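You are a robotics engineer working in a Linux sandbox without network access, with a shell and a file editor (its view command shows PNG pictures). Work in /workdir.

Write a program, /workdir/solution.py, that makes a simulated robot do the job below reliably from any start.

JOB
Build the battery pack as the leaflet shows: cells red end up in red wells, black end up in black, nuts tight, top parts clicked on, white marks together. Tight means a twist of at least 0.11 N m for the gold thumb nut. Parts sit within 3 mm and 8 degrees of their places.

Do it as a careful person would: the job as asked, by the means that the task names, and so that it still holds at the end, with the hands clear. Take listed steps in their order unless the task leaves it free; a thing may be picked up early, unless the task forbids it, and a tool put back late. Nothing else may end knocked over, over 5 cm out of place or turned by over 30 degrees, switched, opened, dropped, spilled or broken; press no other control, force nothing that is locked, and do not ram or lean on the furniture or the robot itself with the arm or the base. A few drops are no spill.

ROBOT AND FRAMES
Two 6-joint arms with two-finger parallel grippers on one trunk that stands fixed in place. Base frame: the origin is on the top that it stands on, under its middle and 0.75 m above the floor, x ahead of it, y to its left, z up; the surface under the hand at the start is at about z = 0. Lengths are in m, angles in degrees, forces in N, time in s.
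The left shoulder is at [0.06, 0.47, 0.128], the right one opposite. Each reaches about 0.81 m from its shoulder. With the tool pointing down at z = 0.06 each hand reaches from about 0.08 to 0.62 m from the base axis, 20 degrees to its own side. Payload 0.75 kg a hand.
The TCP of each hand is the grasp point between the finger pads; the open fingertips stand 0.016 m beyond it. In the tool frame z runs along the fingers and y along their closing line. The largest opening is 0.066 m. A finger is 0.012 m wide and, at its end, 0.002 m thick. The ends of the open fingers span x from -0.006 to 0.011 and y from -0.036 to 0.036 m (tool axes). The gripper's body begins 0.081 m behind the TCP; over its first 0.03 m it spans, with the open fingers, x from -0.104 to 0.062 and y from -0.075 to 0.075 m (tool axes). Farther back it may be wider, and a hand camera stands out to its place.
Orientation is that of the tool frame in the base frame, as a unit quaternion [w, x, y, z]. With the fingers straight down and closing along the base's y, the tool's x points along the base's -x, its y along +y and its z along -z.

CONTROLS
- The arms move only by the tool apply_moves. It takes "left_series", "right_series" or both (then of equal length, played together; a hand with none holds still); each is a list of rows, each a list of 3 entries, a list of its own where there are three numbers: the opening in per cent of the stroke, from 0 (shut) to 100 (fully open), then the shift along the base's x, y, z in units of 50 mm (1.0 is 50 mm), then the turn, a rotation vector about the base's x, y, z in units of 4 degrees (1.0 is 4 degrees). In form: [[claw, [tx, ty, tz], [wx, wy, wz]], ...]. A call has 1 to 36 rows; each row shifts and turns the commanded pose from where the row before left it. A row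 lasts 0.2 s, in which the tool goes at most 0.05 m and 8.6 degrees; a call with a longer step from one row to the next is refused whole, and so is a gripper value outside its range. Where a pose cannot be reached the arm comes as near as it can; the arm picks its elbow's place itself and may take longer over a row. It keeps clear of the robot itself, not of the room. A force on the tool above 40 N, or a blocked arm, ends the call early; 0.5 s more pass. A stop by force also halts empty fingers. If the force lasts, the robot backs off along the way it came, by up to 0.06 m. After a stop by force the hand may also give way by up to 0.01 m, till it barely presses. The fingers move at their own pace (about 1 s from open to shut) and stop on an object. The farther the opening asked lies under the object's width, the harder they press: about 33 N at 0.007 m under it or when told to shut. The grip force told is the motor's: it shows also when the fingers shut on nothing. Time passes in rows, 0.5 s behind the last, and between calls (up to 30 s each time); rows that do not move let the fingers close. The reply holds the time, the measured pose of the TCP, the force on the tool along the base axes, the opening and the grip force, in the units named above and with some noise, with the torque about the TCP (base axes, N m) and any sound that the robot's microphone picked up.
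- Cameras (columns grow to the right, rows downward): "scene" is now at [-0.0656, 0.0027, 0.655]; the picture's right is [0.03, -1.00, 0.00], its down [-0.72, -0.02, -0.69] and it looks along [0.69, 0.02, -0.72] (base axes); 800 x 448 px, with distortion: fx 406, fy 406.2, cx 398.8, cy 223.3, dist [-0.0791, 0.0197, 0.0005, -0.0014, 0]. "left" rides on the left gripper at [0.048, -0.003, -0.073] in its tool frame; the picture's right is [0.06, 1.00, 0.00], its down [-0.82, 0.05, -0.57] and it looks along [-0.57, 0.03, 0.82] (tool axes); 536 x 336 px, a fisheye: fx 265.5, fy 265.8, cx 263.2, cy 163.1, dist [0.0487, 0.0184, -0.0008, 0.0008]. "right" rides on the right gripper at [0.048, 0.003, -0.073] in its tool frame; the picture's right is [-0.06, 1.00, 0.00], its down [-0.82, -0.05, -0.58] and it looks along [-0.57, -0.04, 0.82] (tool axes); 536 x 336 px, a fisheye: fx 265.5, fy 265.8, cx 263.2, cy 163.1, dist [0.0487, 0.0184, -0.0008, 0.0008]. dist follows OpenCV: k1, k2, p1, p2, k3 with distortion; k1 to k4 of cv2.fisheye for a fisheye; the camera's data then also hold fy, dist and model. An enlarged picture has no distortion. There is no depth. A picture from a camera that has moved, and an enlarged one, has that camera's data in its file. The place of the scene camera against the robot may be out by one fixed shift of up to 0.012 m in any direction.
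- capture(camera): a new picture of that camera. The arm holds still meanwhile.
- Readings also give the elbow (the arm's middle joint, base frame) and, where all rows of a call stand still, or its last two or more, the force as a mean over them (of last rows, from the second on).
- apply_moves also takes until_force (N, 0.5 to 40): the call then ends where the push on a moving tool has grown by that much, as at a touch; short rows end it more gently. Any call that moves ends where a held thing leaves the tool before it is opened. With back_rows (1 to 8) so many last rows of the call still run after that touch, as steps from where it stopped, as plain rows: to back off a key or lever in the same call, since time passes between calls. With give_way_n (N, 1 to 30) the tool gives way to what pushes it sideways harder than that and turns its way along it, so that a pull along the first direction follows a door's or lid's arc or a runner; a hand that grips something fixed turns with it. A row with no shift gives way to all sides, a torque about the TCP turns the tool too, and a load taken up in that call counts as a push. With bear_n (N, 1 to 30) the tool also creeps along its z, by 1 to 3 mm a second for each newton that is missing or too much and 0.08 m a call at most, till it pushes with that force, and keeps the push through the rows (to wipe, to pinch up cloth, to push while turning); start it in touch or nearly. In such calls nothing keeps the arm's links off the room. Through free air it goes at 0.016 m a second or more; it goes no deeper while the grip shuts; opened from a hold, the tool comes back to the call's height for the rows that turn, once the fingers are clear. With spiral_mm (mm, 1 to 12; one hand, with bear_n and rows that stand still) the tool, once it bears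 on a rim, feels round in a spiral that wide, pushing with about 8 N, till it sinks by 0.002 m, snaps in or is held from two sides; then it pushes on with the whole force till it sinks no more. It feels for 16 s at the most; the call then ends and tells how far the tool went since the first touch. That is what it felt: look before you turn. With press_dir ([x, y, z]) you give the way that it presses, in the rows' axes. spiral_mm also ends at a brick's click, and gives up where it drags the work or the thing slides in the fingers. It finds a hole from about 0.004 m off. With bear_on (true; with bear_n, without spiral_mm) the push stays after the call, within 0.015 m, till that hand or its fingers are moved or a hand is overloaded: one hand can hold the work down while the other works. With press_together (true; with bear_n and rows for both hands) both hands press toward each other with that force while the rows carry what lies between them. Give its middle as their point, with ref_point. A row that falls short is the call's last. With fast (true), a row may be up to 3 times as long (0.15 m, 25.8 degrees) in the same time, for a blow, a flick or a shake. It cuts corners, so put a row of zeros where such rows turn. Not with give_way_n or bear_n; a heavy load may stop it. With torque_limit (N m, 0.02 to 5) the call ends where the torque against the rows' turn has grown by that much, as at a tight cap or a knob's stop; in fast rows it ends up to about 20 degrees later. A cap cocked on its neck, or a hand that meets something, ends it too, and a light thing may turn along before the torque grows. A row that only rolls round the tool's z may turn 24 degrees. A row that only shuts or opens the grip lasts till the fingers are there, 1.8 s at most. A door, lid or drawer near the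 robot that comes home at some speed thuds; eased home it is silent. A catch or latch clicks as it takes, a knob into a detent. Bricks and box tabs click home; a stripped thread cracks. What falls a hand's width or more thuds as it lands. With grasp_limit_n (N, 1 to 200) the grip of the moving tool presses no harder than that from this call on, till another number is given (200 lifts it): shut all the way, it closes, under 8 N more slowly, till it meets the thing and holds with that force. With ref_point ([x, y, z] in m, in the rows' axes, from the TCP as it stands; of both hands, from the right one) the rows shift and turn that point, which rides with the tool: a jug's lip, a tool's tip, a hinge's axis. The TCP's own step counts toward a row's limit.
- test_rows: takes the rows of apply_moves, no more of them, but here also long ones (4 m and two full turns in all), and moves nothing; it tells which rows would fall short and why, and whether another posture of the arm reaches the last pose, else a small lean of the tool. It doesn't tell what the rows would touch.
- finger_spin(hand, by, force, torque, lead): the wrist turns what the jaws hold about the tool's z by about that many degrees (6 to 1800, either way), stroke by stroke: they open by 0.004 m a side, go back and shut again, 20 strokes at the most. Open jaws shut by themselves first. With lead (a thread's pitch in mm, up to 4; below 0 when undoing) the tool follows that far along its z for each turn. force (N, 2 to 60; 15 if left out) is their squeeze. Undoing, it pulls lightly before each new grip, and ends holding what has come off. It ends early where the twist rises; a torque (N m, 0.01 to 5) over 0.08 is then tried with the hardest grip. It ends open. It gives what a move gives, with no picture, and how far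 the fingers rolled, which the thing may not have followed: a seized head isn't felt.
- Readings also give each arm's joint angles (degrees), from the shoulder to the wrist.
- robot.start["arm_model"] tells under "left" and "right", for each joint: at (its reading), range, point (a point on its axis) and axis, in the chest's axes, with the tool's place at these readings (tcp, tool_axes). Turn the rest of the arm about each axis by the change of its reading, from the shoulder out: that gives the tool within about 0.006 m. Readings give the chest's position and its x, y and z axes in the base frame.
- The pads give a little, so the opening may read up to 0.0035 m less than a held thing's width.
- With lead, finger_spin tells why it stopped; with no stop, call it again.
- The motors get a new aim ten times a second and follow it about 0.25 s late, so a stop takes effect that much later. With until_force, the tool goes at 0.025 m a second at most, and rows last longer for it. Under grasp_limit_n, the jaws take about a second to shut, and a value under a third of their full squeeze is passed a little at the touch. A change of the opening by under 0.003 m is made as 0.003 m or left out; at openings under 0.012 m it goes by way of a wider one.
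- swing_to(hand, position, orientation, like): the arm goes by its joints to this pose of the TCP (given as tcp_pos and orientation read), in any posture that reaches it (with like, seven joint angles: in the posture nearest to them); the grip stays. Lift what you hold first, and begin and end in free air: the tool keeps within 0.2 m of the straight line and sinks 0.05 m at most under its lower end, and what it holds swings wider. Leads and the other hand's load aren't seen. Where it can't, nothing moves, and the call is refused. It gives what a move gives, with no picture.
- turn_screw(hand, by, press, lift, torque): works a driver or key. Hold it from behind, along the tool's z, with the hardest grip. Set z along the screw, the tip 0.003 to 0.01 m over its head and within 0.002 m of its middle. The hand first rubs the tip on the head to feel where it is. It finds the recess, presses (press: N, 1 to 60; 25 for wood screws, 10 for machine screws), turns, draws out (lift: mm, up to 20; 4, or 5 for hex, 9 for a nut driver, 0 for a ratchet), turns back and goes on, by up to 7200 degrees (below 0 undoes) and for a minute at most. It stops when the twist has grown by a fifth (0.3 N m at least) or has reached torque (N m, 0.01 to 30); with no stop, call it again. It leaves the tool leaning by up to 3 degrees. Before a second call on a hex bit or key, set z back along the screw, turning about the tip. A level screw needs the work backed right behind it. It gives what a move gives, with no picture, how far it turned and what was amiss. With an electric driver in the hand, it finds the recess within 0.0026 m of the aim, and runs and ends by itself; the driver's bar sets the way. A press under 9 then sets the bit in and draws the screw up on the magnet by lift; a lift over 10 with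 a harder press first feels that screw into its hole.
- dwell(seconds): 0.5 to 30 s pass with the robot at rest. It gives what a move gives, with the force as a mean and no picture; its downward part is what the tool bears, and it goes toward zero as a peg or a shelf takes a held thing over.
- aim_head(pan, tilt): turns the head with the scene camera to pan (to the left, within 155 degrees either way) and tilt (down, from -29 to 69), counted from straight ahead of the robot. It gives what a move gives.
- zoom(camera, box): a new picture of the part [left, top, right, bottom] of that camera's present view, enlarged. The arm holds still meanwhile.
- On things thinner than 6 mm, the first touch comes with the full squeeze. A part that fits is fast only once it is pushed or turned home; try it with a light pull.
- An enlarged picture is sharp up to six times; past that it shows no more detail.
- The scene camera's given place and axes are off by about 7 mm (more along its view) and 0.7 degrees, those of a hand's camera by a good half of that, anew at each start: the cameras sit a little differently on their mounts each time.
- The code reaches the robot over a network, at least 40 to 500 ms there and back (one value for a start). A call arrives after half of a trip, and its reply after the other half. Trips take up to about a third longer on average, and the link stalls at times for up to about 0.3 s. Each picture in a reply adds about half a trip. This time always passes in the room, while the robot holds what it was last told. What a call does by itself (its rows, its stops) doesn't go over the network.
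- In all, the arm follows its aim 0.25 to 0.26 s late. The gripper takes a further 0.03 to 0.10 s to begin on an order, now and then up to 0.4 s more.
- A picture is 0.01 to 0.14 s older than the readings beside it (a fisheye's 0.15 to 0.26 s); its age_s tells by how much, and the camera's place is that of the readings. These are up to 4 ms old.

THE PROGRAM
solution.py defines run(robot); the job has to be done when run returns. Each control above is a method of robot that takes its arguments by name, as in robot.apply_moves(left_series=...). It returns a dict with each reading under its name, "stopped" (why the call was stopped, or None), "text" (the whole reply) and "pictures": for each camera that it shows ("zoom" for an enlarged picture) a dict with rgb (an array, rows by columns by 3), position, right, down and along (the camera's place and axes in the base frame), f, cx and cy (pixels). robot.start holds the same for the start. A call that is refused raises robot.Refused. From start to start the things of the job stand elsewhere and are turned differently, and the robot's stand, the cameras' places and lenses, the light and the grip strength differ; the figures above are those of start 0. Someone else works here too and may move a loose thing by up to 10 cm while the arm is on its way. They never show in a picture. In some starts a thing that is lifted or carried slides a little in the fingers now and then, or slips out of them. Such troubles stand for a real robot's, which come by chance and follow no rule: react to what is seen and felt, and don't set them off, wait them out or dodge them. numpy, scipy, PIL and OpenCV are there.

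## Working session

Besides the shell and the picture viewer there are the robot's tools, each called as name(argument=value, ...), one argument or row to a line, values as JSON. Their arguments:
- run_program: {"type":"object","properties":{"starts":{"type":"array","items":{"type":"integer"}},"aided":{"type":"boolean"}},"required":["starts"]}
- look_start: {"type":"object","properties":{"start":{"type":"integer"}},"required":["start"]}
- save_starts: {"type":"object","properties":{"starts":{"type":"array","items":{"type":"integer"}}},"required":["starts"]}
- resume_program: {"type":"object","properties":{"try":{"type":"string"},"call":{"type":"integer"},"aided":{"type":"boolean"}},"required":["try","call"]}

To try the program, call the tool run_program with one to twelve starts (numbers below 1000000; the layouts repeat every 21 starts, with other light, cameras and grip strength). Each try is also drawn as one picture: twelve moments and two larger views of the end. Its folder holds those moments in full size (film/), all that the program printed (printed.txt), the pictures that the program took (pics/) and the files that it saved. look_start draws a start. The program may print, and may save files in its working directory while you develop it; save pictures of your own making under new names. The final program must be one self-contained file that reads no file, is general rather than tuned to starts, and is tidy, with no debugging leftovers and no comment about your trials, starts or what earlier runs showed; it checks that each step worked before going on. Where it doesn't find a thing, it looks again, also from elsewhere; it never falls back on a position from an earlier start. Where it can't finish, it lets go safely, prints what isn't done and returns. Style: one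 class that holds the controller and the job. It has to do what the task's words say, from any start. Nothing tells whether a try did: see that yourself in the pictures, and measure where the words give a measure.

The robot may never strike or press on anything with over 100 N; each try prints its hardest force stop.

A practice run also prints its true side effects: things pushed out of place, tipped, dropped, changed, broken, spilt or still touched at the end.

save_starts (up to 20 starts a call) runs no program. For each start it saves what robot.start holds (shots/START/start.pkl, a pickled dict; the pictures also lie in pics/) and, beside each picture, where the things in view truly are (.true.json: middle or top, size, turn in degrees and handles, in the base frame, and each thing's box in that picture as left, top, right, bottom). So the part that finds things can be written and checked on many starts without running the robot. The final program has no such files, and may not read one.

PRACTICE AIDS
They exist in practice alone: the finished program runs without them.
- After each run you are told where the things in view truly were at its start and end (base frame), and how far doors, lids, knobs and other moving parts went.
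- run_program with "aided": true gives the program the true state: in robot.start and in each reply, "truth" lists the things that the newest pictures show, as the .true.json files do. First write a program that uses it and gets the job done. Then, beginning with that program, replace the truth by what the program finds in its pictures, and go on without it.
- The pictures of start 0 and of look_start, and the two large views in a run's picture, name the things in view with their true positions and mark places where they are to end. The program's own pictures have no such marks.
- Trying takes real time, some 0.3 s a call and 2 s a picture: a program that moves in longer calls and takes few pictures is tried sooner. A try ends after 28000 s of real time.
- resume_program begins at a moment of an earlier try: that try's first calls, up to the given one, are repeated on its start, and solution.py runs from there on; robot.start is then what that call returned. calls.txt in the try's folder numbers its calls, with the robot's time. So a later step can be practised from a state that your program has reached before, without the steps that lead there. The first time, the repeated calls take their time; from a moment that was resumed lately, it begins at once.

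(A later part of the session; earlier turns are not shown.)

```bash
cd /workdir && cat src/10_geometry.py src/20_arm.py src/25_parts.py
```

```text
"""Builds the six-cell battery pack with two arms, guided by models of the parts fitted to the pictures.

Lengths are in mm and angles in degrees; a pose is a 4 x 4 matrix.
"""
import itertools
from types import SimpleNamespace as Record

import cv2
import numpy as np
from scipy.linalg import block_diag
from scipy.spatial import ConvexHull
from scipy.spatial.transform import Rotation

norm, inverse = np.linalg.norm, np.linalg.inv
X, Y, Z = np.eye(3)


# ---------------------------------------------------------------- geometry

def unit(v):
    return v / (norm(v, axis=-1, keepdims=True) + 1e-12)


def turn(vector):
    """The rotation matrix of a rotation vector in degrees."""
    return cv2.Rodrigues(np.radians(np.asarray(vector, float)))[0]


def turn_vector(R):
    return Rotation.from_matrix(R).as_rotvec(degrees=True)


def pose(p=(0, 0, 0), R=None):
    T = np.eye(4)
    T[:3, 3] = p
    if R is not None:
        T[:3, :3] = R
    return T


def place(T, points):
    """Points carried by a pose, or by each pose of a stack."""
    shift = T[..., None, :3, 3] if T.ndim > 2 else T[:3, 3]
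    return np.asarray(points, float) @ np.swapaxes(T[..., :3, :3], -1, -2) + shift


def hinge(axis, degrees, at=(0, 0, 0)):
    """The poses at a point that are turned by one or many angles about axis 0, 1 or 2."""
    a = np.radians(degrees)
    T = np.tile(pose(at), np.shape(a) + (1, 1))
    i, j = (axis + 1) % 3, (axis + 2) % 3
    T[..., i, i] = T[..., j, j] = np.cos(a)
    T[..., j, i], T[..., i, j] = np.sin(a), -np.sin(a)
    return T


def shifted(T, by):
    return pose(by) @ T


def about(point, vector):
    """The motion that turns about a point."""
    R = turn(vector)
    return pose(point - R @ point, R)


def angle(a, b):
    return np.degrees(np.arccos(np.clip(unit(a) @ unit(b), -1, 1)))


def wrap(degrees, period=360):
    return (degrees + period / 2) % period - period / 2


def heading(v):
    return np.degrees(np.arctan2(v[1], v[0]))


def turn_onto(a, b):
    """The rotation vector that takes direction a to direction b."""
    return unit(np.cross(a, b)) * angle(a, b)


def twist_between(A, B):
    """The shift and the rotation vector that take pose A to pose B."""
    return np.r_[B[:3, 3] - A[:3, 3], turn_vector(B[:3, :3] @ A[:3, :3].T)]


def twisted(T, twist):
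    return pose(T[:3, 3] + twist[:3], turn(twist[3:]) @ T[:3, :3])


def between(A, B, share):
    return twisted(A, share * twist_between(A, B))


def apart(A, B):
    """The distance and the angle between two poses."""
    return norm(twist_between(A, B).reshape(2, 3), axis=1)


def tool(azimuth, lean):
    """A tool orientation whose fingers close level and lean from straight down toward an azimuth."""
    return turn(azimuth * Z) @ turn(-lean * Y) @ np.diag([-1.0, 1, -1])


def around(centre, half):
    """The corners of a box about a point."""
    return np.array(centre) + np.array(list(itertools.product((-1, 1), repeat=3))) * half


def ramp(value, low, high):
    return np.clip((value - low) / (high - low), 0, 1)


# ---------------------------------------------------------------- solids

RED, ORANGE, GOLD, YELLOW, GREEN, TEAL, BLUE, WHITE, BLACK, GREY, STEEL, MAT, ANY = range(13)
BRIGHTNESS = np.array([1, 1, 1, 1, 1, 1, 1, 2.2, 0.25, 1, 1, 1, 1])


def box(colour, x, y, z, half_x, half_y):
    """A box about x, y that spans the pair of heights z."""
    return 'box', (x - half_x, y - half_y, z[0], x + half_x, y + half_y, z[1], colour)


def tube(colour, x, y, z, radius, bore=0):
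    """An upright cylinder or tube about x, y that spans the pair of heights z."""
    return 'tube', (x, y, z[0], z[1], radius, bore, colour)


def hull(colour, corners):
    return 'hull', (np.array(corners, float), colour)


def frame(colour, x, y, z, half_x, half_y, wall):
    """The four walls of a rectangular socket."""
    return ([box(colour, x + s * (half_x - wall / 2), y, z, wall / 2, half_y) for s in (-1, 1)]
            + [box(colour, x, y + s * (half_y - wall / 2), z, half_x, wall / 2) for s in (-1, 1)])


def solid(*pieces):
    """A shape made of boxes, tubes and convex hulls, with points and tangents along its edges."""
    shape = Record(boxes=np.array([p for k, p in pieces if k == 'box'], float).reshape(-1, 7),
                   tubes=np.array([p for k, p in pieces if k == 'tube'], float).reshape(-1, 7), hulls=[])
    lines, points, tangents = [], [], []
    for b in shape.boxes:
        corners = np.array(list(itertools.product(*zip(b[:3], b[3:6]))))
        lines += [corners[[i, i | bit]] for i in range(8) for bit in (1, 2, 4) if not i & bit]
    for corners, colour in (p for k, p in pieces if k == 'hull'):
        faces = ConvexHull(corners)
        shape.hulls.append((np.unique(faces.equations.round(6), axis=0), colour))
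        lines += [corners[list(pair)] for pair in
                  sorted({pair for face in faces.simplices for pair in itertools.combinations(sorted(face), 2)})]
    for a, b in lines:
        n = int(np.clip(norm(b - a) / 2.37, 2, 40))
        points.append(a + np.outer((np.arange(n) + 0.7) / (n + 0.4), b - a))
        tangents.append(np.tile(unit(b - a), (n, 1)))
    a = np.linspace(0, 2 * np.pi, 32, endpoint=False)
    for x, y, low, high, radius, bore, _ in shape.tubes:
        for r, z in itertools.product((radius, bore) if bore else (radius,), (low, high)):
            points.append(np.c_[x + r * np.cos(a), y + r * np.sin(a), z + 0 * a])
            tangents.append(np.c_[-np.sin(a), np.cos(a), 0 * a])
    shape.points, shape.tangents = np.vstack(points), np.vstack(tangents)
    shape.low, shape.high = shape.points.min(0), shape.points.max(0)
    shape.middle, shape.radius = (shape.low + shape.high) / 2, norm(shape.high - shape.low) / 2
    return shape


def thinned(points, spacing):
    return points[np.unique(points // spacing, axis=0, return_index=True)[1]]


def skin(shape, spacing):
    """Points spread over the surface of a shape made of boxes."""
    points = []
    for b in shape.boxes:
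        lines = [np.linspace(low, high, int((high - low) / spacing) + 2) for low, high in zip(b[:3], b[3:6])]
        grid = np.stack(np.meshgrid(*lines), -1).reshape(-1, 3)
        points.append(grid[((grid == b[:3]) | (grid == b[3:6])).any(1)])
    return np.vstack(points)


def body(shape, T, **more):
    return Record(shape=shape, T=T, **more)


def middle(thing):
    return place(thing.T, thing.shape.middle)


def gaps(points, bodies, within=40):
    """How far each point lies from the nearest of the bodies, up to a limit."""
    flat = points.reshape(-1, 3)
    nearest = np.full(len(flat), float(within))
    low, high = flat.min(0), flat.max(0)
    for thing in bodies:
        if norm(middle(thing) - np.clip(middle(thing), low, high)) < thing.shape.radius + within:
            local = place(inverse(thing.T), flat)
            near = np.flatnonzero(((local > thing.shape.low - within) & (local < thing.shape.high + within)).all(1))
            nearest[near] = np.minimum(nearest[near], distance_to(thing.shape, local[near]))
    return nearest.reshape(points.shape[:-1])


def outline(shape, eye):
    """The shape's edge points and tangents, with the flanks of its cylinders as seen from the eye."""
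    points, tangents = [shape.points], [shape.tangents]
    share = np.linspace(0.08, 0.92, 12)
    for x, y, low, high, radius, _, _ in shape.tubes:
        distance = np.hypot(eye[0] - x, eye[1] - y)
        if distance > radius and high - low > 2:
            for side in (-1, 1):
                a = np.arctan2(eye[1] - y, eye[0] - x) + side * np.arccos(radius / distance)
                foot = [x + 1.002 * radius * np.cos(a), y + 1.002 * radius * np.sin(a), low]
                points.append(foot + np.outer(share * (high - low), Z))
                tangents.append(np.tile(Z, (len(share), 1)))
    return np.vstack(points), np.vstack(tangents)


def distance_to(shape, points):
    """How far points in the shape's frame lie outside it."""
    nearest = np.full(len(points), np.inf)
    for b in shape.boxes:
        beyond = np.maximum(b[:3] - points, points - b[3:6])
        nearest = np.minimum(nearest, norm(np.maximum(beyond, 0), axis=1) + np.minimum(beyond.max(1), 0))
    for x, y, low, high, radius, bore, _ in shape.tubes:
        out = np.hypot(points[:, 0] - x, points[:, 1] - y)
        side = np.maximum(out - radius, bore - out) if bore else out - radius
        end = np.maximum(low - points[:, 2], points[:, 2] - high)
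        outside = np.hypot(np.maximum(side, 0), np.maximum(end, 0))
        nearest = np.minimum(nearest, outside + np.minimum(np.maximum(side, end), 0))
    for planes, _ in shape.hulls:
        nearest = np.minimum(nearest, (points @ planes[:, :3].T + planes[:, 3]).max(1))
    return nearest


def cast_shape(shape, eye, rays):
    """Depth, colour and normal where rays from the eye first meet the shape, all in its own frame."""
    rays = np.where(np.abs(rays) < 1e-9, 1e-9, rays)
    depth, colour, normal = np.full(len(rays), np.inf), np.full(len(rays), ANY), np.zeros(rays.shape)
    rows = np.arange(len(rays))

    def take(t, colours, normals_of):
        k = t.argmin(1)
        hit = t[rows, k] < depth
        depth[hit], colour[hit] = t[rows, k][hit], colours[k[hit]]
        normal[hit] = normals_of(rows[hit], k[hit])

    if len(shape.boxes):
        a, b = ((shape.boxes[:, i:i + 3] - eye) / rays[:, None] for i in (0, 3))
        enter, leave = np.minimum(a, b), np.maximum(a, b).min(2)
        first = enter.max(2)
        take(np.where((first < leave) & (first > 0), first, np.inf), shape.boxes[:, 6],
             lambda i, k: -np.sign(rays[i]) * np.eye(3)[enter[i, k].argmax(1)])
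    if len(shape.tubes):
        t = shape.tubes
        off = eye[:2] - t[:, :2]
        flat = (rays[:, :2] ** 2).sum(1)[:, None]
        nearest = -(rays[:, :2] @ off.T) / flat
        miss = (off ** 2).sum(1) - nearest ** 2 * flat
        outer, inner = (np.sqrt(np.maximum(t[:, i] ** 2 - miss, 0) / flat) for i in (4, 5))
        a, b = ((t[:, i] - eye[2]) / rays[:, 2:] for i in (2, 3))
        cap = np.minimum(a, b)
        first, leave = np.maximum(cap, nearest - outer), np.minimum(np.maximum(a, b), nearest + outer)
        in_bore = np.abs(first - nearest) < inner
        first = np.where(in_bore, nearest + inner, first)

        def tube_normals(i, k):
            wall = unit(off[k] + first[i, k, None] * rays[i, :2]) * np.where(in_bore[i, k], -1, 1)[:, None]
            return np.where((first[i, k] == cap[i, k])[:, None], -np.sign(rays[i]) * Z, np.c_[wall, 0 * i])

        take(np.where((first < leave) & (first > 0), first, np.inf), t[:, 6], tube_normals)
    for planes, paint in shape.hulls:
        slope = rays @ planes[:, :3].T
        cross = -(planes[:, :3] @ eye + planes[:, 3]) / np.where(slope == 0, 1e-12, slope)
        enter = np.where(slope < 0, cross, -np.inf)
        first, leave = enter.max(1), np.where(slope < 0, np.inf, cross).min(1)
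        take(np.where((first < leave) & (first > 0), first, np.inf)[:, None], np.array([paint]),
             lambda i, k: planes[enter[i].argmax(1), :3])
    return depth, colour, normal


def cast(bodies, eye, rays):
    """Depth, colour, normal and index of the body that each unit ray from the eye meets first."""
    depth, colour = np.full(len(rays), np.inf), np.full(len(rays), ANY)
    normal, which = np.zeros(rays.shape), np.full(len(rays), -1)
    for index, thing in enumerate(bodies):
        to_middle = middle(thing) - eye
        near = np.flatnonzero(to_middle @ to_middle - (rays @ to_middle) ** 2 < thing.shape.radius ** 2)
        if len(near):
            d, c, n = cast_shape(thing.shape, place(inverse(thing.T), eye), rays[near] @ thing.T[:3, :3])
            front = d < depth[near]
            i = near[front]
            depth[i], colour[i], normal[i], which[i] = d[front], c[front], n[front] @ thing.T[:3, :3].T, index
    return depth, colour, normal, which


# ---------------------------------------------------------------- the arms

UPPER_ARM, FOREARM, HAND = np.array([59.55, 0, 300]), 300, 200
JOINT_LOW = np.array([-170, -100, 17, -150, 8, -168])
JOINT_HIGH = np.array([170, 66, 165, 150, 120, 168])
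JOINT_AXES = (2, 1, 1, 2, 1, 2)
FRICTION = np.array([0.12, 0.55, 0.25, 0.08, 0.1, 0.1])
STIFFNESS = np.radians([43, 265, 227, 78, 37, 10.4]) * 1000
LINK_WEIGHTS = np.array([[0, 0, 0], [1, 0.3, 0.4], [0, 0.7, 0], [0, 0, 0.4], [0, 0, 0.2], [0, 0, 0]])
PASSING_ERROR = np.repeat([0.8, 0.2], 3)
ERROR_SPREAD = np.r_[0.8, 0.8, 0.8, 2.5, 2.5, 2.5,    # joint offsets
                     10, 10, 2,                       # place of the shoulder
                     [0.4] * 6,                       # sag that the motors do not sense
                     1, 1,                            # lengths of the upper arm and the forearm
                     [0.7] * 3, [0.4] * 3,            # place of the fingers on the wrist
                     PASSING_ERROR]                   # what holds only near the present pose
FULL_OPENING = 66
TIP = np.array([3.0, 0, 16])
BLOCKED = 1000.0


def joint_frames(shoulder, q):
    """The frames of the six joints and of the tool, for one or many sets of joint angles."""
    frames = [hinge(2, q[..., 0], shoulder)]
    for k, (axis, at) in enumerate([(1, 0 * Z), (1, UPPER_ARM), (2, FOREARM * Z), (1, 0 * Z), (2, 0 * Z)], 1):
        frames.append(frames[-1] @ hinge(axis, q[..., k], at))
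    return frames + [frames[-1] @ pose(HAND * Z)]


def tool_pose(shoulder, q):
    return joint_frames(shoulder, q)[-1]


def joint_angles(shoulder, T):
    """The joint angles for one or many tool poses; a pose too far off gives an elbow angle out of range."""
    wrist = T[..., :3, 3] - HAND * T[..., :3, 2] - shoulder
    upper, kink = norm(UPPER_ARM), np.arctan2(UPPER_ARM[0], UPPER_ARM[2])
    bend = np.arccos(np.clip(((wrist ** 2).sum(-1) - upper ** 2 - FOREARM ** 2) / (2 * upper * FOREARM), -1, 1))
    waist = np.arctan2(wrist[..., 1], wrist[..., 0])
    lift = (np.arctan2(norm(wrist[..., :2], axis=-1), wrist[..., 2]) - kink
            - np.arctan2(FOREARM * np.sin(bend), upper + FOREARM * np.cos(bend)))
    forearm = hinge(2, np.degrees(waist)) @ hinge(1, np.degrees(lift + bend + kink))
    M = np.swapaxes(forearm, -1, -2) @ T
    return np.degrees(np.stack([waist, lift, bend + kink, np.arctan2(M[..., 1, 2], M[..., 0, 2]),
                                np.arccos(np.clip(M[..., 2, 2], -1, 1)), np.arctan2(M[..., 2, 1], -M[..., 2, 0])], -1))


def joint_room(q):
    return np.minimum(q - JOINT_LOW, JOINT_HIGH - q).min(-1)


def jacobian(shoulder, q, point=None):
    """The shift of a point (the TCP if none is given) and the turn of the tool for one degree of each joint."""
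    *frames, T = joint_frames(shoulder, q)
    axes = np.array([F[:3, axis] for F, axis in zip(frames, JOINT_AXES)])
    levers = (T[:3, 3] if point is None else point) - np.array([F[:3, 3] for F in frames])
    return np.vstack([np.radians(np.cross(axes, levers)).T, axes.T])


def sag(q):
    """How far each joint hangs behind its command under the weight of the arm."""
    frames = joint_frames(0 * Z, q)
    axes = np.array([F[:3, axis] for F, axis in zip(frames, JOINT_AXES)])
    links = np.array([frames[1][:3, :3] @ unit(UPPER_ARM), frames[2][:3, 2], frames[6][:3, 2]])
    return (LINK_WEIGHTS * (axes @ np.cross(links, Z).T)).sum(1)


def error_map(arm, read):
    """How the true pose of a hand moves with each of the arm's unknown errors (see ERROR_SPREAD)."""
    q = read + arm.errors[:6]
    frames, J = joint_frames(arm.shoulder, q), jacobian(arm.shoulder, q)
    stretch = np.vstack([np.c_[frames[1][:3, 2], frames[2][:3, 2]], np.zeros((3, 2))])
    R = frames[-1][:3, :3]
    return np.hstack([J, np.eye(6)[:, :3], J * sag(q), stretch, block_diag(R, R), np.eye(6)])


def true_pose(arm, read):
    """Where a hand truly is at these joint readings, by what is known of the arm's errors."""
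    return twisted(tool_pose(arm.shoulder, read + arm.errors[:6]), error_map(arm, read)[:, 6:] @ arm.errors[6:])


def reading_for(arm, T):
    """The joint readings at which a hand truly is at a pose."""
    wanted = joint_angles(arm.base, T)
    read = wanted - arm.errors[:6]
    for _ in range(2):
        read = read + wrap(wanted - joint_angles(arm.base, true_pose(arm, read)))
    return read


def finger(side, sections):
    return hull(BLACK, [(x, side * y, z) for z, xs, ys in sections for x in xs for y in ys])


FINGER_SECTIONS = [(16, (-2, 8), (0, 1.6)), (-30, (-19.2, 16.9), (4.8, 22.3)), (-80, (-28, 28), (8, 32))]
FINGERTIPS = [solid(finger(side, FINGER_SECTIONS[:2])) for side in (1, -1)]
FINGER_ROOTS = [solid(finger(side, FINGER_SECTIONS[1:])) for side in (1, -1)]
PALM = solid(box(BLACK, 4, 0, (-110, -81), 30, 75), box(BLACK, 50, 0, (-95, -66), 14, 14),
             box(BLACK, -5, 0, (-150, -110), 32, 27), box(BLACK, -72, 0, (-156, -100), 34, 24))
PALM_CORNERS = PALM.points[ConvexHull(PALM.points).vertices]
LINKS = [(1, solid(box(BLACK, 0, 0, (60, 300), 20, 20), box(BLACK, 30, 0, (275, 325), 52, 46))),
         (2, solid(box(BLACK, 0, 0, (-20, 70), 22, 54), box(BLACK, 0, 0, (70, 200), 20, 26))),
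         (3, solid(box(BLACK, 0, 0, (-110, 15), 24, 32))),
         (4, solid(box(BLACK, 0, 0, (-15, 60), 24, 38)))]

for piece, least, ample in ([(tip, 0.4, 3) for tip in FINGERTIPS] + [(root, 1.5, 10) for root in FINGER_ROOTS]
                            + [(PALM, 4, 20)] + [(link, 6, 35) for _, link in LINKS]):
    piece.least, piece.ample, piece.probes = least, ample, thinned(piece.points, ample / 2 + 1)


def arm_bodies(base, T, opening):
    """The two fingertips, the roots of the fingers, the palm and the links of an arm whose hand is at T."""
    frames = joint_frames(base, joint_angles(base, T))
    jaws = [T @ pose(side * opening / 2 * Y) for side in (1, -1, 1, -1)]
    return ([body(shape, jaw) for shape, jaw in zip(FINGERTIPS + FINGER_ROOTS, jaws)] + [body(PALM, T)]
            + [body(shape, frames[k]) for k, shape in LINKS])


def crowding(movers, obstacles):
    """A cost that grows as moving bodies come near the obstacles, and is BLOCKED where they come too near."""
    cost = 0
    for mover in movers:
        shape, centre = mover.shape, middle(mover)
        near = [thing for thing, distance in zip(obstacles.bodies, norm(obstacles.middles - centre, axis=1) - obstacles.radii)
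                if distance < shape.radius + shape.ample]
        gap = min(gaps(place(mover.T, shape.probes), near, shape.ample).min(),
                  gaps(obstacles.points, [mover], shape.ample).min())
        cost += BLOCKED if gap < shape.least else 4 * ((shape.ample - gap) / (shape.ample - shape.least)) ** 2
    return cost


def obstacle_set(bodies):
    return Record(bodies=bodies, middles=np.array([middle(thing) for thing in bodies]),
                  radii=np.array([thing.shape.radius for thing in bodies]),
                  points=thinned(np.vstack([place(thing.T, thing.shape.points) for thing in bodies]), 4))


def posture_cost(arm, T):
    """How ill each of many hand poses suits an arm; BLOCKED where it is out of reach or below the bench."""
    q = joint_angles(arm.base, T) - arm.errors[:6]
    room = np.minimum(joint_room(q), 0.8 * (q[..., 2] - 34))
    lowest = place(T, PALM_CORNERS)[..., 2].min(-1)
    cost = (3 * ramp(room, 25, 3) ** 2 + 0.4 * (1 + T[..., 2, 2]) / 0.3 + 0.3 * (q[..., 5] / 150) ** 2
            + 0.3 * (q[..., 3] / 90) ** 2 + 4 * ramp(lowest, 30, 9) ** 2)
    return np.where((room > 3) & (lowest > 9) & (np.abs(q[..., 0]) < 100), cost, BLOCKED)
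# ---------------------------------------------------------------- the kit

WELLS = [(x, y, RED if (x > 0) == (y == 0) else BLACK) for x in (16.5, -16.5) for y in (38, 0, -38)]
POSTS = (78, -78)
TRAY_FLOOR, WELL_FLOOR, SPACER_SEAT, LINK_SEAT, COVER_SEAT, STUD_TOP = 5, 12, 56, 71, 93, 107
CELL_LENGTH, COVER_THICKNESS = 65, 4
STUD_AT, SOCKET_AT, FRAME_AT = (12, 40), (-12, 16), (0, -27)

HOLDER = solid(*[tube(colour, x, y, (WELL_FLOOR, 26), 13.45, 9.6) for x, y, colour in WELLS],
               *[tube(WHITE, x, y, (WELL_FLOOR - 0.2, WELL_FLOOR + 0.1), 6) for x, y, _ in WELLS],
               *[tube(BLACK, 0, y, (WELL_FLOOR, SPACER_SEAT), 8.3) for y in POSTS],
               *[tube(BLACK, 0, y, (SPACER_SEAT, COVER_SEAT), 5) for y in POSTS],
               *[tube(STEEL, 0, y, (COVER_SEAT, STUD_TOP), 2.4) for y in POSTS],
               box(YELLOW, 34.3, 75.2, (WELL_FLOOR, 20), 7.6, 9), box(WHITE, 38, 0, (WELL_FLOOR, 12.2), 4.6, 35))
HOLDER_PLATE = solid(box(GREY, 0, 0, (0, WELL_FLOOR), 45, 95))
FITTINGS = [*frame(GREY, 0, 0, (0, 4.4), 140, 420, 3.8),
            *[tube(GREY, x, y, (0, 14), 12.9, 10.5) for x in (25, 85) for y in (-170, -225, -280)],
            *[box(GREY, -75, -250 + y, (0, 11.5), 34.7, 3.7) for y in (-55, 55)],
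            *[box(GREY, -80, 250 + y, (0, 11.5), 32.5, 3.7) for y in (-55, 55)],
            box(GREY, 0, 250, (0, 8.4), 5.5, 17)]
TRAY, TRAY_FITTINGS = solid(box(GREY, 0, 0, (-TRAY_FLOOR, 0), 140, 420), *FITTINGS), solid(*FITTINGS)
BENCH = solid(box(MAT, -150, 0, (-TRAY_FLOOR - 30, -TRAY_FLOOR), 340, 700))

LEAFLET_FOOT = solid(box(STEEL, 0, 0, (0, 2), 96, 210))
LEAFLET_SHEET = solid(hull(WHITE, [(x + dx, y, z + 0.6 * dx) for x, z in ((96, 4), (-54, 265)) for dx in (0, -3)
                                   for y in (-210, 210)]))
LEAFLET_RIBS = solid(hull(ANY, [(x, y, z) for x, z in ((90, 2), (-85, 2), (-25, 200)) for y in (-128, 128)]))

UPRIGHT, INVERTED, ON_SIDE, ON_EDGE = np.eye(3), turn(180 * X), turn(90 * Y), turn(90 * X)
SPINS = np.arange(0, 360, 15)
LEANS = np.arange(-175, 181, 5)


def grasps(point, width, azimuths, cost=0.0, leans=LEANS, deeper=0.0, higher=0.0):
    """Grasps with the fingertips' middle at a point of the part, for each azimuth and lean of the tool.

    A leaning tool goes so much deeper and higher, which keeps the fingertips' corners well placed.
    """
    found = []
    for azimuth, lean in itertools.product(azimuths, leans):
        slant = np.sin(np.radians(lean))
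        ahead = deeper * slant * turn(azimuth * Z) @ X + higher * abs(slant) * Z
        found.append(Record(T=pose(point + ahead, tool(azimuth, lean)) @ pose(-TIP), width=width, cost=cost))
    return found


def kind(name, shape, colours, spins, rests, holds, gates, push):
    """A kind of part.

    colours mark it in a picture, spins are the turns that leave it alike and rests its ways to lie;
    gates are the heights over its seat at which it meets something, and push is the force that seats it.
    """
    shape.least, shape.ample, shape.probes = 3, 25, thinned(shape.points, 6)
    return Record(name=name, shape=shape, colours=colours, spins=hinge(2, np.array(spins)), rests=rests,
                  grasps=holds, gates=gates, push=push)


FROM_ABOVE, FROM_BELOW = LEANS[np.abs(LEANS) <= 90], LEANS[np.abs(LEANS) >= 90]
ALONG_X, ALONG_Y = (0, 180), (90, 270)

CELL = kind('cell', solid(tube(BLACK, 0, 0, (0, 11.3), 9), tube(TEAL, 0, 0, (11.3, 52.7), 9),
                          tube(RED, 0, 0, (52.7, CELL_LENGTH), 9), tube(STEEL, 0, 0, (CELL_LENGTH, 65.2), 4.2)),
            [TEAL], SPINS, [UPRIGHT, INVERTED, ON_SIDE],
            [grasp for depth, cost in ((15, 0), (10, 1)) for z, leans in ((65 - depth, FROM_ABOVE), (depth, FROM_BELOW))
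             for grasp in grasps(z * Z, 18, [0], cost, leans, 2.5)], [14], 10)
SPACER = kind('spacer frame', solid(*[tube(WHITE, x, y, (0, 10), 12.85, 9.6) for x, y, _ in WELLS],
                                    *[tube(WHITE, 0, y, (0, 10), 10.5, 5.6) for y in POSTS],
                                    box(WHITE, 0, 0, (0, 10), 4, 70),
                                    *[box(WHITE, x, y, (3, 10), 2.6, 8) for x in (-16.5, 16.5) for y in (-19, 19)]),
              [WHITE], (0, 180), [UPRIGHT],
              [g for y in (0, 38, -38) for g in grasps(np.array([0, y, 3]), 58.7, ALONG_Y, abs(y) / 20, FROM_ABOVE, 2)] +
              grasps(np.array([0, -78, 3]), 21, range(30, 151, 15), 4, FROM_ABOVE, 2) +
              grasps(np.array([0, -78, 3]), 21, range(210, 331, 15), 4, FROM_ABOVE, 2), [37, 21], 6)
LINK = kind('link', solid(*[tube(ORANGE, x, 0, (0, 10), 12.45) for x in (-16.5, 16.5)],
                          box(ORANGE, 0, 0, (7, 10), 16.5, 9), box(ORANGE, 0, 0, (10, 22), 16, 5.9)),
            [ORANGE], (0, 180), [UPRIGHT, INVERTED, ON_EDGE],
            grasps(np.array([0, 0, 15]), 12, [0], 0, FROM_ABOVE) +
            grasps(np.array([0, 0, 15.5]), 32, [90], 0.5, FROM_ABOVE, 1) +
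            grasps(np.array([0, 0, 5]), 58, [90], 2, LEANS), [6], 8)
COVER = kind('cover', solid(box(BLUE, 0, 0, (0, COVER_THICKNESS), 27.8, 91.9),
                            *[tube(BLACK, 0, y, (3.9, 4.05), 3.3) for y in POSTS],
                            tube(YELLOW, *STUD_AT, (4, 13.3), 5.4), box(GREEN, *SOCKET_AT, (4, 12), 5.4, 17.1),
                            *frame(BLACK, *FRAME_AT, (4, 9.3), 12.8, 20.8, 2.4),
                            box(WHITE, 17.1, FRAME_AT[1], (4, 4.2), 2.2, 6)),
             [BLUE], (0,), [UPRIGHT, INVERTED],
             [grasp for y, aside in ((0, 0), (30, 2), (-30, 2), (55, 5), (-55, 5)) for z, shallow in ((-2, 0), (0.8, 2))
              for grasp in grasps(np.array([0, y, z]), 56, ALONG_Y, aside + shallow, FROM_ABOVE, 0, 5)], [14], 5)
NUT = kind('nut', solid(tube(GOLD, 0, 0, (0, 5), 6.3), tube(GOLD, 0, 0, (5, 14), 11),
                        tube(BLACK, 0, 0, (-0.05, 14.05), 2.7)),
           [GOLD], SPINS, [UPRIGHT, turn(45 * Y), INVERTED, ON_SIDE], grasps(np.array([0, 0, 8]), 22, [0], 0, LEANS, 2), [10], 3)
CAP = kind('cap', solid(tube(YELLOW, 0, 0, (0, 15.5), 8.8)),
           [GOLD], SPINS, [UPRIGHT, ON_SIDE], grasps(np.array([0, 0, 8]), 17.6, [0], 0, LEANS, 2), [9.5], 28)
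FUSE = kind('fuse', solid(box(GREEN, 0, 0, (9.8, 28), 3.8, 14), box(GREEN, 0, 0, (28, 31), 4.9, 14.6),
                          *[box(WHITE, 0, y, (0, 9.8), 0.4, 4.1) for y in (-8.5, 8.5)]),
            [GREEN], (0, 180), [turn(86 * Y), UPRIGHT],
            grasps(np.array([0, 0, 19]), 28, [0], 0.5, LEANS) +
            grasps(np.array([0, 0, 18]), 8, [90], 0, FROM_ABOVE), [8], 28)
MODULE = kind('module', solid(box(BLACK, 0, 0, (0, 10.2), 9.9, 18.1), box(RED, 0, 0, (10.2, 12), 12.55, 20.05),
                              *[box(BLACK, -3, y, (12, 12.4), 5.3, 4.1) for y in (-12, 0, 12)],
                              box(WHITE, 9.9, 0, (12, 12.2), 2.1, 7)),
              [RED], (0,), [UPRIGHT, INVERTED],
              grasps(np.array([0, 0, 9.5]), 25, ALONG_Y, 0, LEANS) +
              grasps(np.array([0, 0, 9.5]), 40, ALONG_X, 0.3, LEANS), [5.5], 28)
BASE = kind('holder', HOLDER, [RED], (0,), [UPRIGHT], [], [], 0)
KIT = [(COVER, 1), (CELL, 6), (SPACER, 1), (LINK, 3), (FUSE, 1), (MODULE, 1), (NUT, 2), (CAP, 1)]


def target_place(name, kind, at, R=UPRIGHT, on=None):
    """A place of the pack, in the frame of the holder or of the part that it lies on."""
    return Record(name=name, kind=kind, T=pose(at, R), on=on)


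PLACES = ([target_place('a cell in a red well', CELL, [x, y, WELL_FLOOR]) for x, y, colour in WELLS if colour == RED]
          + [target_place('a cell in a black well', CELL, [x, y, WELL_FLOOR + CELL_LENGTH], INVERTED)
             for x, y, colour in WELLS if colour == BLACK]
          + [target_place('the spacer frame', SPACER, [0, 0, SPACER_SEAT])]
          + [target_place('a link', LINK, [0, y, LINK_SEAT]) for y in (-38, 0, 38)]
          + [target_place('the cover', COVER, [0, 0, COVER_SEAT])]
          + [target_place('a thumb nut', NUT, [0, y, COVER_SEAT + COVER_THICKNESS]) for y in POSTS]
          + [target_place('the dust cap', CAP, [*STUD_AT, COVER_THICKNESS], on=COVER),
             target_place('the fuse', FUSE, [*SOCKET_AT, COVER_THICKNESS], on=COVER),
             target_place('the balance module', MODULE, [*FRAME_AT, COVER_THICKNESS], on=COVER)])
```

```bash
cd /workdir && cat src/30_vision.py src/35_search.py
```

```text
# ---------------------------------------------------------------- vision

def camera_pose(picture):
    u, _, vt = np.linalg.svd(np.column_stack([picture['right'], picture['down'], picture['along']]))
    return pose(1000 * np.array(picture['position']), u @ vt)


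def zoom_box(picture, points):
    """The part of a camera's distorted picture that holds these points of its frame."""
    k, size = picture['dist'], np.array(picture['rgb'].shape[1::-1])
    out, ahead = norm(points[:, :2], axis=1, keepdims=True) + 1e-9, points[:, 2:]
    r = np.minimum(np.arctan2(out, ahead), 1) if len(k) == 4 else np.minimum(out / np.maximum(ahead, 1), 1.5)
    pixels = [picture['cx'], picture['cy']] + picture['f'] * r * (1 + k[0] * r ** 2 + k[1] * r ** 4) * points[:, :2] / out
    low, high = np.clip([pixels.min(0), pixels.max(0)], 0, size)
    half = np.maximum((high - low) / 2, 40)
    centre = np.clip((low + high) / 2, half, size - half)
    return [int(edge) for edge in np.r_[centre - half, centre + half]]


def make_view(picture, T, scene):
    """A pinhole picture of a scene from camera pose T, balanced so that the tray comes out mid grey."""
    rgb = picture['rgb'].astype(np.float32)
    view = Record(T=T, scene=scene, f=picture['f'], centre=np.array([picture['cx'], picture['cy']]),
                  size=np.array(rgb.shape[1::-1]), shares={})
    few = rgb[::4, ::4].reshape(-1, 3)
    value = few.max(1)
    grey = few[(value - few.min(1) < 0.17 * value) & (value > 62) & (value < 215)]
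    if len(grey) > 0.03 * len(few):
        rgb *= 128 / np.median(grey, axis=0)
    view.rgb = cv2.GaussianBlur(rgb, (0, 0), 0.7)
    return view


def project(view, points):
    p = place(inverse(view.T), points)
    return view.centre + view.f * p[..., :2] / np.maximum(p[..., 2:], 1)


def sight(view, pixels):
    """The unit rays through pixels."""
    p = (np.asarray(pixels, float) - view.centre) / view.f
    return unit(np.concatenate([p, np.ones_like(p[..., :1])], -1)) @ view.T[:3, :3].T


def at_height(view, pixels, z):
    rays = sight(view, pixels)
    return view.T[:3, 3] + rays * (z - view.T[2, 3]) / np.minimum(rays[..., 2:], -1e-3)


def in_frame(view, pixels, margin=3):
    return ((pixels > margin) & (pixels < view.size - 1 - margin)).all(-1)


def pixels_per_mm(view, point):
    return view.f / max((point - view.T[:3, 3]) @ view.T[:3, 2], 20)


def among(thing, things):
    return any(thing is other for other in things)


def colour_shares(rgb):
    """How well each pixel of a float image fits each colour class, from 0 to 1, along a new last axis."""
    hue, saturation, value = cv2.split(cv2.cvtColor(rgb, cv2.COLOR_RGB2HSV))
    lit = ramp(saturation * value, 8, 22)

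    def vivid(centre, width, least):
        return ramp(np.abs(wrap(hue - centre)), width + 7, width) * ramp(saturation, least - 0.12, least + 0.05) * lit

    plain = 1 - ramp(saturation, 0.2, 0.38) * lit
    shares = [vivid(357, 11, 0.33), vivid(24, 8, 0.38), vivid(54, 17, 0.36), vivid(49, 9, 0.42), vivid(130, 14, 0.52),
              vivid(187, 12, 0.45), vivid(226, 14, 0.35), plain * ramp(value, 85, 165), plain * ramp(value, 115, 70),
              plain * ramp(value, 20, 45) * ramp(value, 225, 180), plain,
              vivid(150, 18, 0.18), np.ones_like(hue)]
    return np.stack(shares, -1)


def coarse_shares(view, cell):
    """The colour shares of the view in square cells of so many pixels, with a stricter white."""
    if cell not in view.shares:
        width, height = view.size // cell
        small = cv2.resize(view.rgb[:height * cell, :width * cell], (width, height), interpolation=cv2.INTER_AREA)
        shares = colour_shares(small).astype(np.float32)
        shares[..., WHITE] *= ramp(small.max(2), 145, 180)
        view.shares[cell] = shares
    return view.shares[cell]


def visible_edges(view, thing):
    """The body's edge points that the view should show, with what it should show to either side of them."""
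    eye = view.T[:3, 3]
    local, tangents = outline(thing.shape, place(inverse(thing.T), eye))
    points = place(thing.T, local)
    pixels = project(view, points)
    index = np.flatnonzero(in_frame(view, pixels, 6) & ((points - eye) @ view.T[:3, 2] > 25))
    distance = norm(points[index] - eye, axis=1)
    index = index[cast(view.scene, eye, unit(points[index] - eye))[0] > distance - 0.5]
    along = unit(project(view, points[index] + 0.1 * tangents[index] @ thing.T[:3, :3].T) - pixels[index])
    across = along[:, ::-1] * [1, -1]
    slot = np.c_[pixels[index] // 5, np.abs(along[:, 0]) > 0.7]
    single = np.unique(slot, axis=0, return_index=True)[1]
    index, across = index[single], across[single]
    _, colours, normals, _ = cast(view.scene, eye, sight(view, np.vstack([pixels[index] + s * across for s in (-2, 2)])))
    colours, normals = colours.reshape(2, -1), normals.reshape(2, -1, 3)
    shade = BRIGHTNESS[colours] * (0.5 + 0.5 * np.maximum(normals[..., 2], 0))
    alike = (normals[0] * normals[1]).sum(1) > 0.7
    creased = ~alike & (np.abs(shade[0] - shade[1]) > 0.15 * shade.max(0)) & ~np.isin(colours[0], (BLACK, GOLD))
    keep = (colours[0] != colours[1]) | creased
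    plain = np.isin(colours, (BLACK, GREY, WHITE)).all(0) | (colours[0] == colours[1])
    contrast = np.log(shade[1] / shade[0])
    rise = np.where(plain & (np.abs(contrast) > 0.3), np.sign(contrast), 0)
    return Record(local=local[index[keep]], across=across[keep], colours=colours[:, keep], rise=rise[keep])


def edge_scores(view, pixels, edges, reach):
    """How much the picture looks like each expected edge, at each whole step across it within reach."""
    steps = np.arange(-reach - 4, reach + 5)
    along = edges.across[:, ::-1] * [1, -1]
    grid = pixels[:, None] + steps[:, None] * edges.across[:, None]
    profile = sum(cv2.remap(view.rgb, (grid + s * along[:, None]).astype(np.float32), None, cv2.INTER_LINEAR,
                            borderMode=cv2.BORDER_REPLICATE) for s in (-1.3, 0, 1.3)) / 3
    change = (profile[:, 2:] - profile[:, :-2]) / 2
    slope = norm(change, axis=2)
    shares = colour_shares(profile)
    rows = np.arange(len(pixels))
    before, after = shares[rows, 1:-7, edges.colours[0]], shares[rows, 7:-1, edges.colours[1]]
    swapped = shares[rows, 1:-7, edges.colours[1]] * shares[rows, 7:-1, edges.colours[0]]
    differ = ((edges.colours[0] != edges.colours[1]) & (edges.rise == 0))[:, None]
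    inner = slope[:, 3:-3]
    score = inner / (inner + 6) * ramp(inner, 1.2, 2.5) * (0.12 + 0.88 * before) * (0.12 + 0.88 * after)
    score *= np.where(differ, 1 - 0.7 * swapped, 1) * (change[:, 3:-3].sum(2) * edges.rise[:, None] >= 0)
    return score, slope[:, 2:-2]


def find_edges(view, thing, reach):
    """The body's visible edge points, with where the picture shows each of them and how surely."""
    edges = visible_edges(view, thing)
    edges.pixels, edges.sure, edges.reach = project(view, place(thing.T, edges.local)), np.zeros(0), reach
    if len(edges.local):
        score, slope = edge_scores(view, edges.pixels, edges, reach)
        steps = np.arange(-reach, reach + 1)
        score = score * (slope[:, 1:-1] >= np.maximum(slope[:, :-2], slope[:, 2:]))
        best = (score * np.exp(-0.4 * (steps / reach) ** 2)).argmax(1)
        rows = np.arange(len(best))
        a, b, c = (slope[rows, best + k] for k in range(3))
        offset = steps[best] + np.clip(0.5 * (a - c) / np.minimum(a - 2 * b + c, -1e-6), -0.5, 0.5)
        edges.pixels += offset[:, None] * edges.across
        edges.sure = np.where(score[rows, best] > 0.06, score[rows, best], 0)
    return edges


def edge_errors(view, thing, edges):
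    return ((edges.pixels - project(view, place(thing.T, edges.local))) * edges.across).sum(1)


def agreement(views, thing):
    """The share of the body's expected edges that the views show, and the number of those expected."""
    hits = []
    for view in views:
        edges = find_edges(view, thing, 3)
        slack = np.clip(0.45 * pixels_per_mm(view, middle(thing)), 1.4, 2.5)
        hits += list((edges.sure > 0.12) & (np.abs(edge_errors(view, thing, edges)) < slack))
    return sum(hits) / (len(hits) + 2), len(hits)


def freedom(members, pivot, shift, twist):
    """One unknown motion of bodies or views, with its expected shift and twist about a pivot."""
    spread = np.r_[np.ones(3) * shift, np.ones(3) * twist]
    return Record(members=members, pivot=np.array(pivot, float), step=np.zeros(6), prior=np.diag(spread ** 2))


def adjust(matches, freedoms, strictness):
    """One robust least-squares step of the freedoms toward matched edge points."""
    H = block_diag(*[inverse(f.prior) for f in freedoms])
    g = -H @ np.concatenate([f.step for f in freedoms])
    for view, thing, edges in matches:
        points, error = place(thing.T, edges.local), edge_errors(view, thing, edges)
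        seen = place(inverse(view.T), points)
        pull = np.c_[edges.across, -(edges.across * seen[:, :2]).sum(1) / seen[:, 2]]
        pull = (pull * view.f / seen[:, 2:]) @ view.T[:3, :3].T
        J = np.zeros((len(points), len(g)))
        for k, f in enumerate(freedoms):
            sign = among(thing, f.members) - among(view, f.members)
            if sign:
                J[:, 6 * k:6 * k + 6] = sign * np.c_[pull, np.radians(np.cross(points - f.pivot, pull))]
        tolerance = edges.reach / strictness
        weight = edges.sure / (1 + (error / tolerance) ** 2) ** 2
        weight *= 60 / (60 + weight.sum()) * 3 / max(tolerance, 1) ** 2
        H += J.T @ (weight[:, None] * J)
        g += J.T @ (weight * error)
    covariance = inverse(H)
    for k, (f, step) in enumerate(zip(freedoms, (covariance @ g).reshape(-1, 6))):
        motion = shifted(about(f.pivot, step[3:]), step[:3])
        for member in f.members:
            member.T = motion @ member.T
        f.step, f.pivot = f.step + step, f.pivot + step[:3]
        f.doubt = covariance[6 * k:6 * k + 6, 6 * k:6 * k + 6]


def fit(pairs, freedoms, reach):
    """Moves the freedoms till the edges of each (view, body) pair lie on those of the picture, within reach."""
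    for share in (1, 0.7, 0.4, 0.2, 0):
        matches = [(view, thing, find_edges(view, thing, int(np.clip(
            share * reach * pixels_per_mm(view, middle(thing)), 3, 24)))) for view, thing in pairs]
        for strictness in (1.7, 2.5, 3.3):
            adjust(matches, freedoms, strictness)


def best_shift(view, bodies, reach):
    """The shift in pixels, within reach, that lays the bodies' colours best over the picture, and how well."""
    pixels = project(view, np.vstack([place(b.T, b.shape.points) for b in bodies]))
    low, high = np.maximum(pixels.min(0) - 12, 0), np.minimum(pixels.max(0) + 12, view.size - 1)
    if (high - low < 12).any():
        return np.zeros(2), 0.0
    cell = int(np.clip(np.sqrt(np.prod(high - low)) / 45, 2, 6))
    shares = coarse_shares(view, cell)
    low, high = (low // cell).astype(int), np.minimum(high // cell, np.array(shares.shape[1::-1]) - 1).astype(int)
    grid = np.stack(np.meshgrid(*map(np.arange, low, high + 1)), -1)
    _, colour, _, which = cast(view.scene, view.T[:3, 3], sight(view, (grid.reshape(-1, 2) + 0.5) * cell - 0.5))
    colour, which = colour.reshape(grid.shape[:2]), which.reshape(grid.shape[:2])
    own = np.isin(which, [i for i, b in enumerate(view.scene) if among(b, bodies)])
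    span = int(reach // cell) + 1
    total, area = np.zeros((2 * span + 1,) * 2, np.float32), 0
    for paint in range(GREY):
        mask = (own & (colour == paint)).astype(np.float32)
        if mask.sum() > 3:
            rim = cv2.dilate(mask, np.ones((7, 7))) * (colour != paint) * (own | (colour != BLACK))
            worth = (0.4 if paint in (BLACK, WHITE) else 1) / np.sqrt(mask.sum())
            window = np.pad(shares[..., paint], span)[low[1]:high[1] + 2 * span + 1, low[0]:high[0] + 2 * span + 1]
            kernel = mask - rim * min(1, 0.8 * mask.sum() / (rim.sum() + 1))
            total += worth * cv2.matchTemplate(window, kernel.astype(np.float32), cv2.TM_CCORR)
            area += worth * mask.sum()
    if not area:
        return np.zeros(2), 0.0
    offsets = np.stack(np.meshgrid(*[np.arange(-span, span + 1)] * 2), -1) * cell
    total = total / area * (1 - 0.1 * (offsets ** 2).sum(-1) / reach ** 2)
    best = np.unravel_index(total.argmax(), total.shape)
    return offsets[best].astype(float), float(total[best])


def rough_fit(groups, freedoms, reach):
    """Moves the freedoms till the colours of each (view, bodies) group lie over those of the picture."""
    matches = []
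    for view, bodies in groups:
        edges = visible_edges(view, bodies[0])
        if len(edges.local) > 10:
            point = edges.local.mean(0)
            shift, score = best_shift(view, bodies, reach * pixels_per_mm(view, place(bodies[0].T, point)))
            if score > 0.25:
                pixel = project(view, place(bodies[0].T, point)) + shift
                matches.append((view, bodies[0], Record(local=np.array([point, point]), across=np.eye(2), reach=30,
                                                        pixels=np.array([pixel, pixel]), sure=np.full(2, 600.0))))
    for _ in range(2):
        adjust(matches, freedoms, 1)
# ---------------------------------------------------------------- finding things

def unexplained(view):
    """A copy of the view in which the parts of its scene are painted over."""
    cell = 2
    vivid = coarse_shares(view, cell)[..., :BLACK].max(2) > 0.2
    rows, columns = np.nonzero(vivid)
    colours = cast(view.scene, view.T[:3, 3], sight(view, (np.c_[columns, rows] + 0.5) * cell - 0.5))[1]
    known = np.zeros(vivid.shape, np.uint8)
    known[rows, columns] = colours < BLACK
    known = cv2.resize(cv2.dilate(known, np.ones((3, 3))), tuple(view.size), interpolation=cv2.INTER_NEAREST)
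    return Record(**{**vars(view), 'shares': {}, 'rgb': np.where(known[..., None], np.float32(128), view.rgb)})


def blobs(view, colour):
    """The middles of the patches of a colour at the height of the tray, with their areas, largest first."""
    cell = 2
    mask = cv2.morphologyEx((coarse_shares(view, cell)[..., colour] > 0.5).astype(np.uint8), cv2.MORPH_OPEN,
                            np.ones((2, 2)))
    count, labels = cv2.connectedComponents(cv2.dilate(mask, np.ones((3, 3))))
    found = []
    for k in range(1, count):
        pixels = (np.argwhere((labels == k) & (mask > 0))[:, ::-1] + 0.5) * cell - 0.5
        point = at_height(view, pixels.mean(0), 15)
        found.append(Record(pixel=pixels.mean(0), point=point,
                            area=len(pixels) * (cell / pixels_per_mm(view, point)) ** 2))
    return sorted(found, key=lambda blob: -blob.area)


def laid(view, kind, R, pixel, floor):
    """The pose of a part, turned by R, that rests on the floor with its middle at a pixel."""
    centre = R @ kind.shape.middle
    rise = centre[2] - (kind.shape.points @ R[2]).min()
    point = at_height(view, pixel, floor(at_height(view, pixel, TRAY_FLOOR + rise)) + rise)
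    return pose(point - centre, R)


def recognise(view, blob, kinds, floor):
    """The part of one of these kinds that best explains a blob; its score is the share of its edges that show."""
    scene, tried = view.scene, []
    scale = pixels_per_mm(view, blob.point)
    for kind in kinds:
        size = kind.shape.radius
        for R in kind.rests:
            if any(part.kind is kind and part.score > 0.55 for part in tried):
                break
            guesses = []
            for yaw in range(0, 360 // len(kind.spins) if abs(R[2, 2]) > 0.9 else 360, 15):
                part = body(kind.shape, laid(view, kind, turn(yaw * Z) @ R, blob.pixel, floor), kind=kind)
                view.scene = scene + [part]
                shift, part.overlap = best_shift(view, [part], 0.8 * size * scale)
                part.T = laid(view, kind, part.T[:3, :3], blob.pixel + shift, floor)
                guesses.append(part)
            for part in sorted(guesses, key=lambda guess: -guess.overlap)[:2 if len(kind.spins) > 1 else 4]:
                view.scene = scene + [part]
                tilt = max(size / 18, 2.5)
                fit([(view, part)], [freedom([part], middle(part), [10, 10, size / 12], [tilt, tilt, 10])],
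                    0.14 * size)
                share, count = agreement([view], part)
                part.score = share * min(1, best_shift(view, [part], 2)[1] + 0.3)
                part.worth = (part.score - 0.3) * np.sqrt(count) * (1 if R is kind.rests[0] else 0.75)
                tried.append(part)
    view.scene = scene
    return max(tried, key=lambda part: part.worth)


def level(part):
    """Takes a part that seems nearly level to be level."""
    for R in part.kind.rests:
        up = part.T[:3, :3] @ R[2]
        if angle(up, Z) < 2.2:
            part.T = about(middle(part), turn_onto(up, Z)) @ part.T


def leaflet_pose(view):
    """Where the leaflet's foot best fits a patch without mat that has mat behind it and to its sides."""
    step, half = 3, LEAFLET_FOOT.high[:2]
    grid = np.stack(np.meshgrid(np.arange(-100, 520, step), np.arange(-600, 600, step), [0], indexing='ij'), -1)[:, :, 0]
    mat = cv2.remap(coarse_shares(view, 2)[..., MAT], (project(view, grid) / 2).astype(np.float32), None,
                    cv2.INTER_LINEAR)
    patch = np.stack(np.meshgrid(np.arange(-180, 181, step), np.arange(-270, 271, step), indexing='ij'), -1)
    found = []
    for yaw in range(-20, 21, 2):
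        local = patch @ turn(yaw * Z)[:2, :2]
        outside = (np.abs(local) - half).max(2)
        inside, border = (band & (local[..., 0] < 20) for band in (outside < 0, np.abs(outside - 8) < 8))
        fits = cv2.matchTemplate(mat, (border / border.sum() - 2 * inside / inside.sum()).astype(np.float32),
                                 cv2.TM_CCORR)
        i, j = np.unravel_index(fits.argmax(), fits.shape)
        found.append(Record(score=fits[i, j], T=pose(grid[i, j] - np.r_[patch[0, 0], 0], turn(yaw * Z))))
    return max(found, key=lambda guess: guess.score)
```

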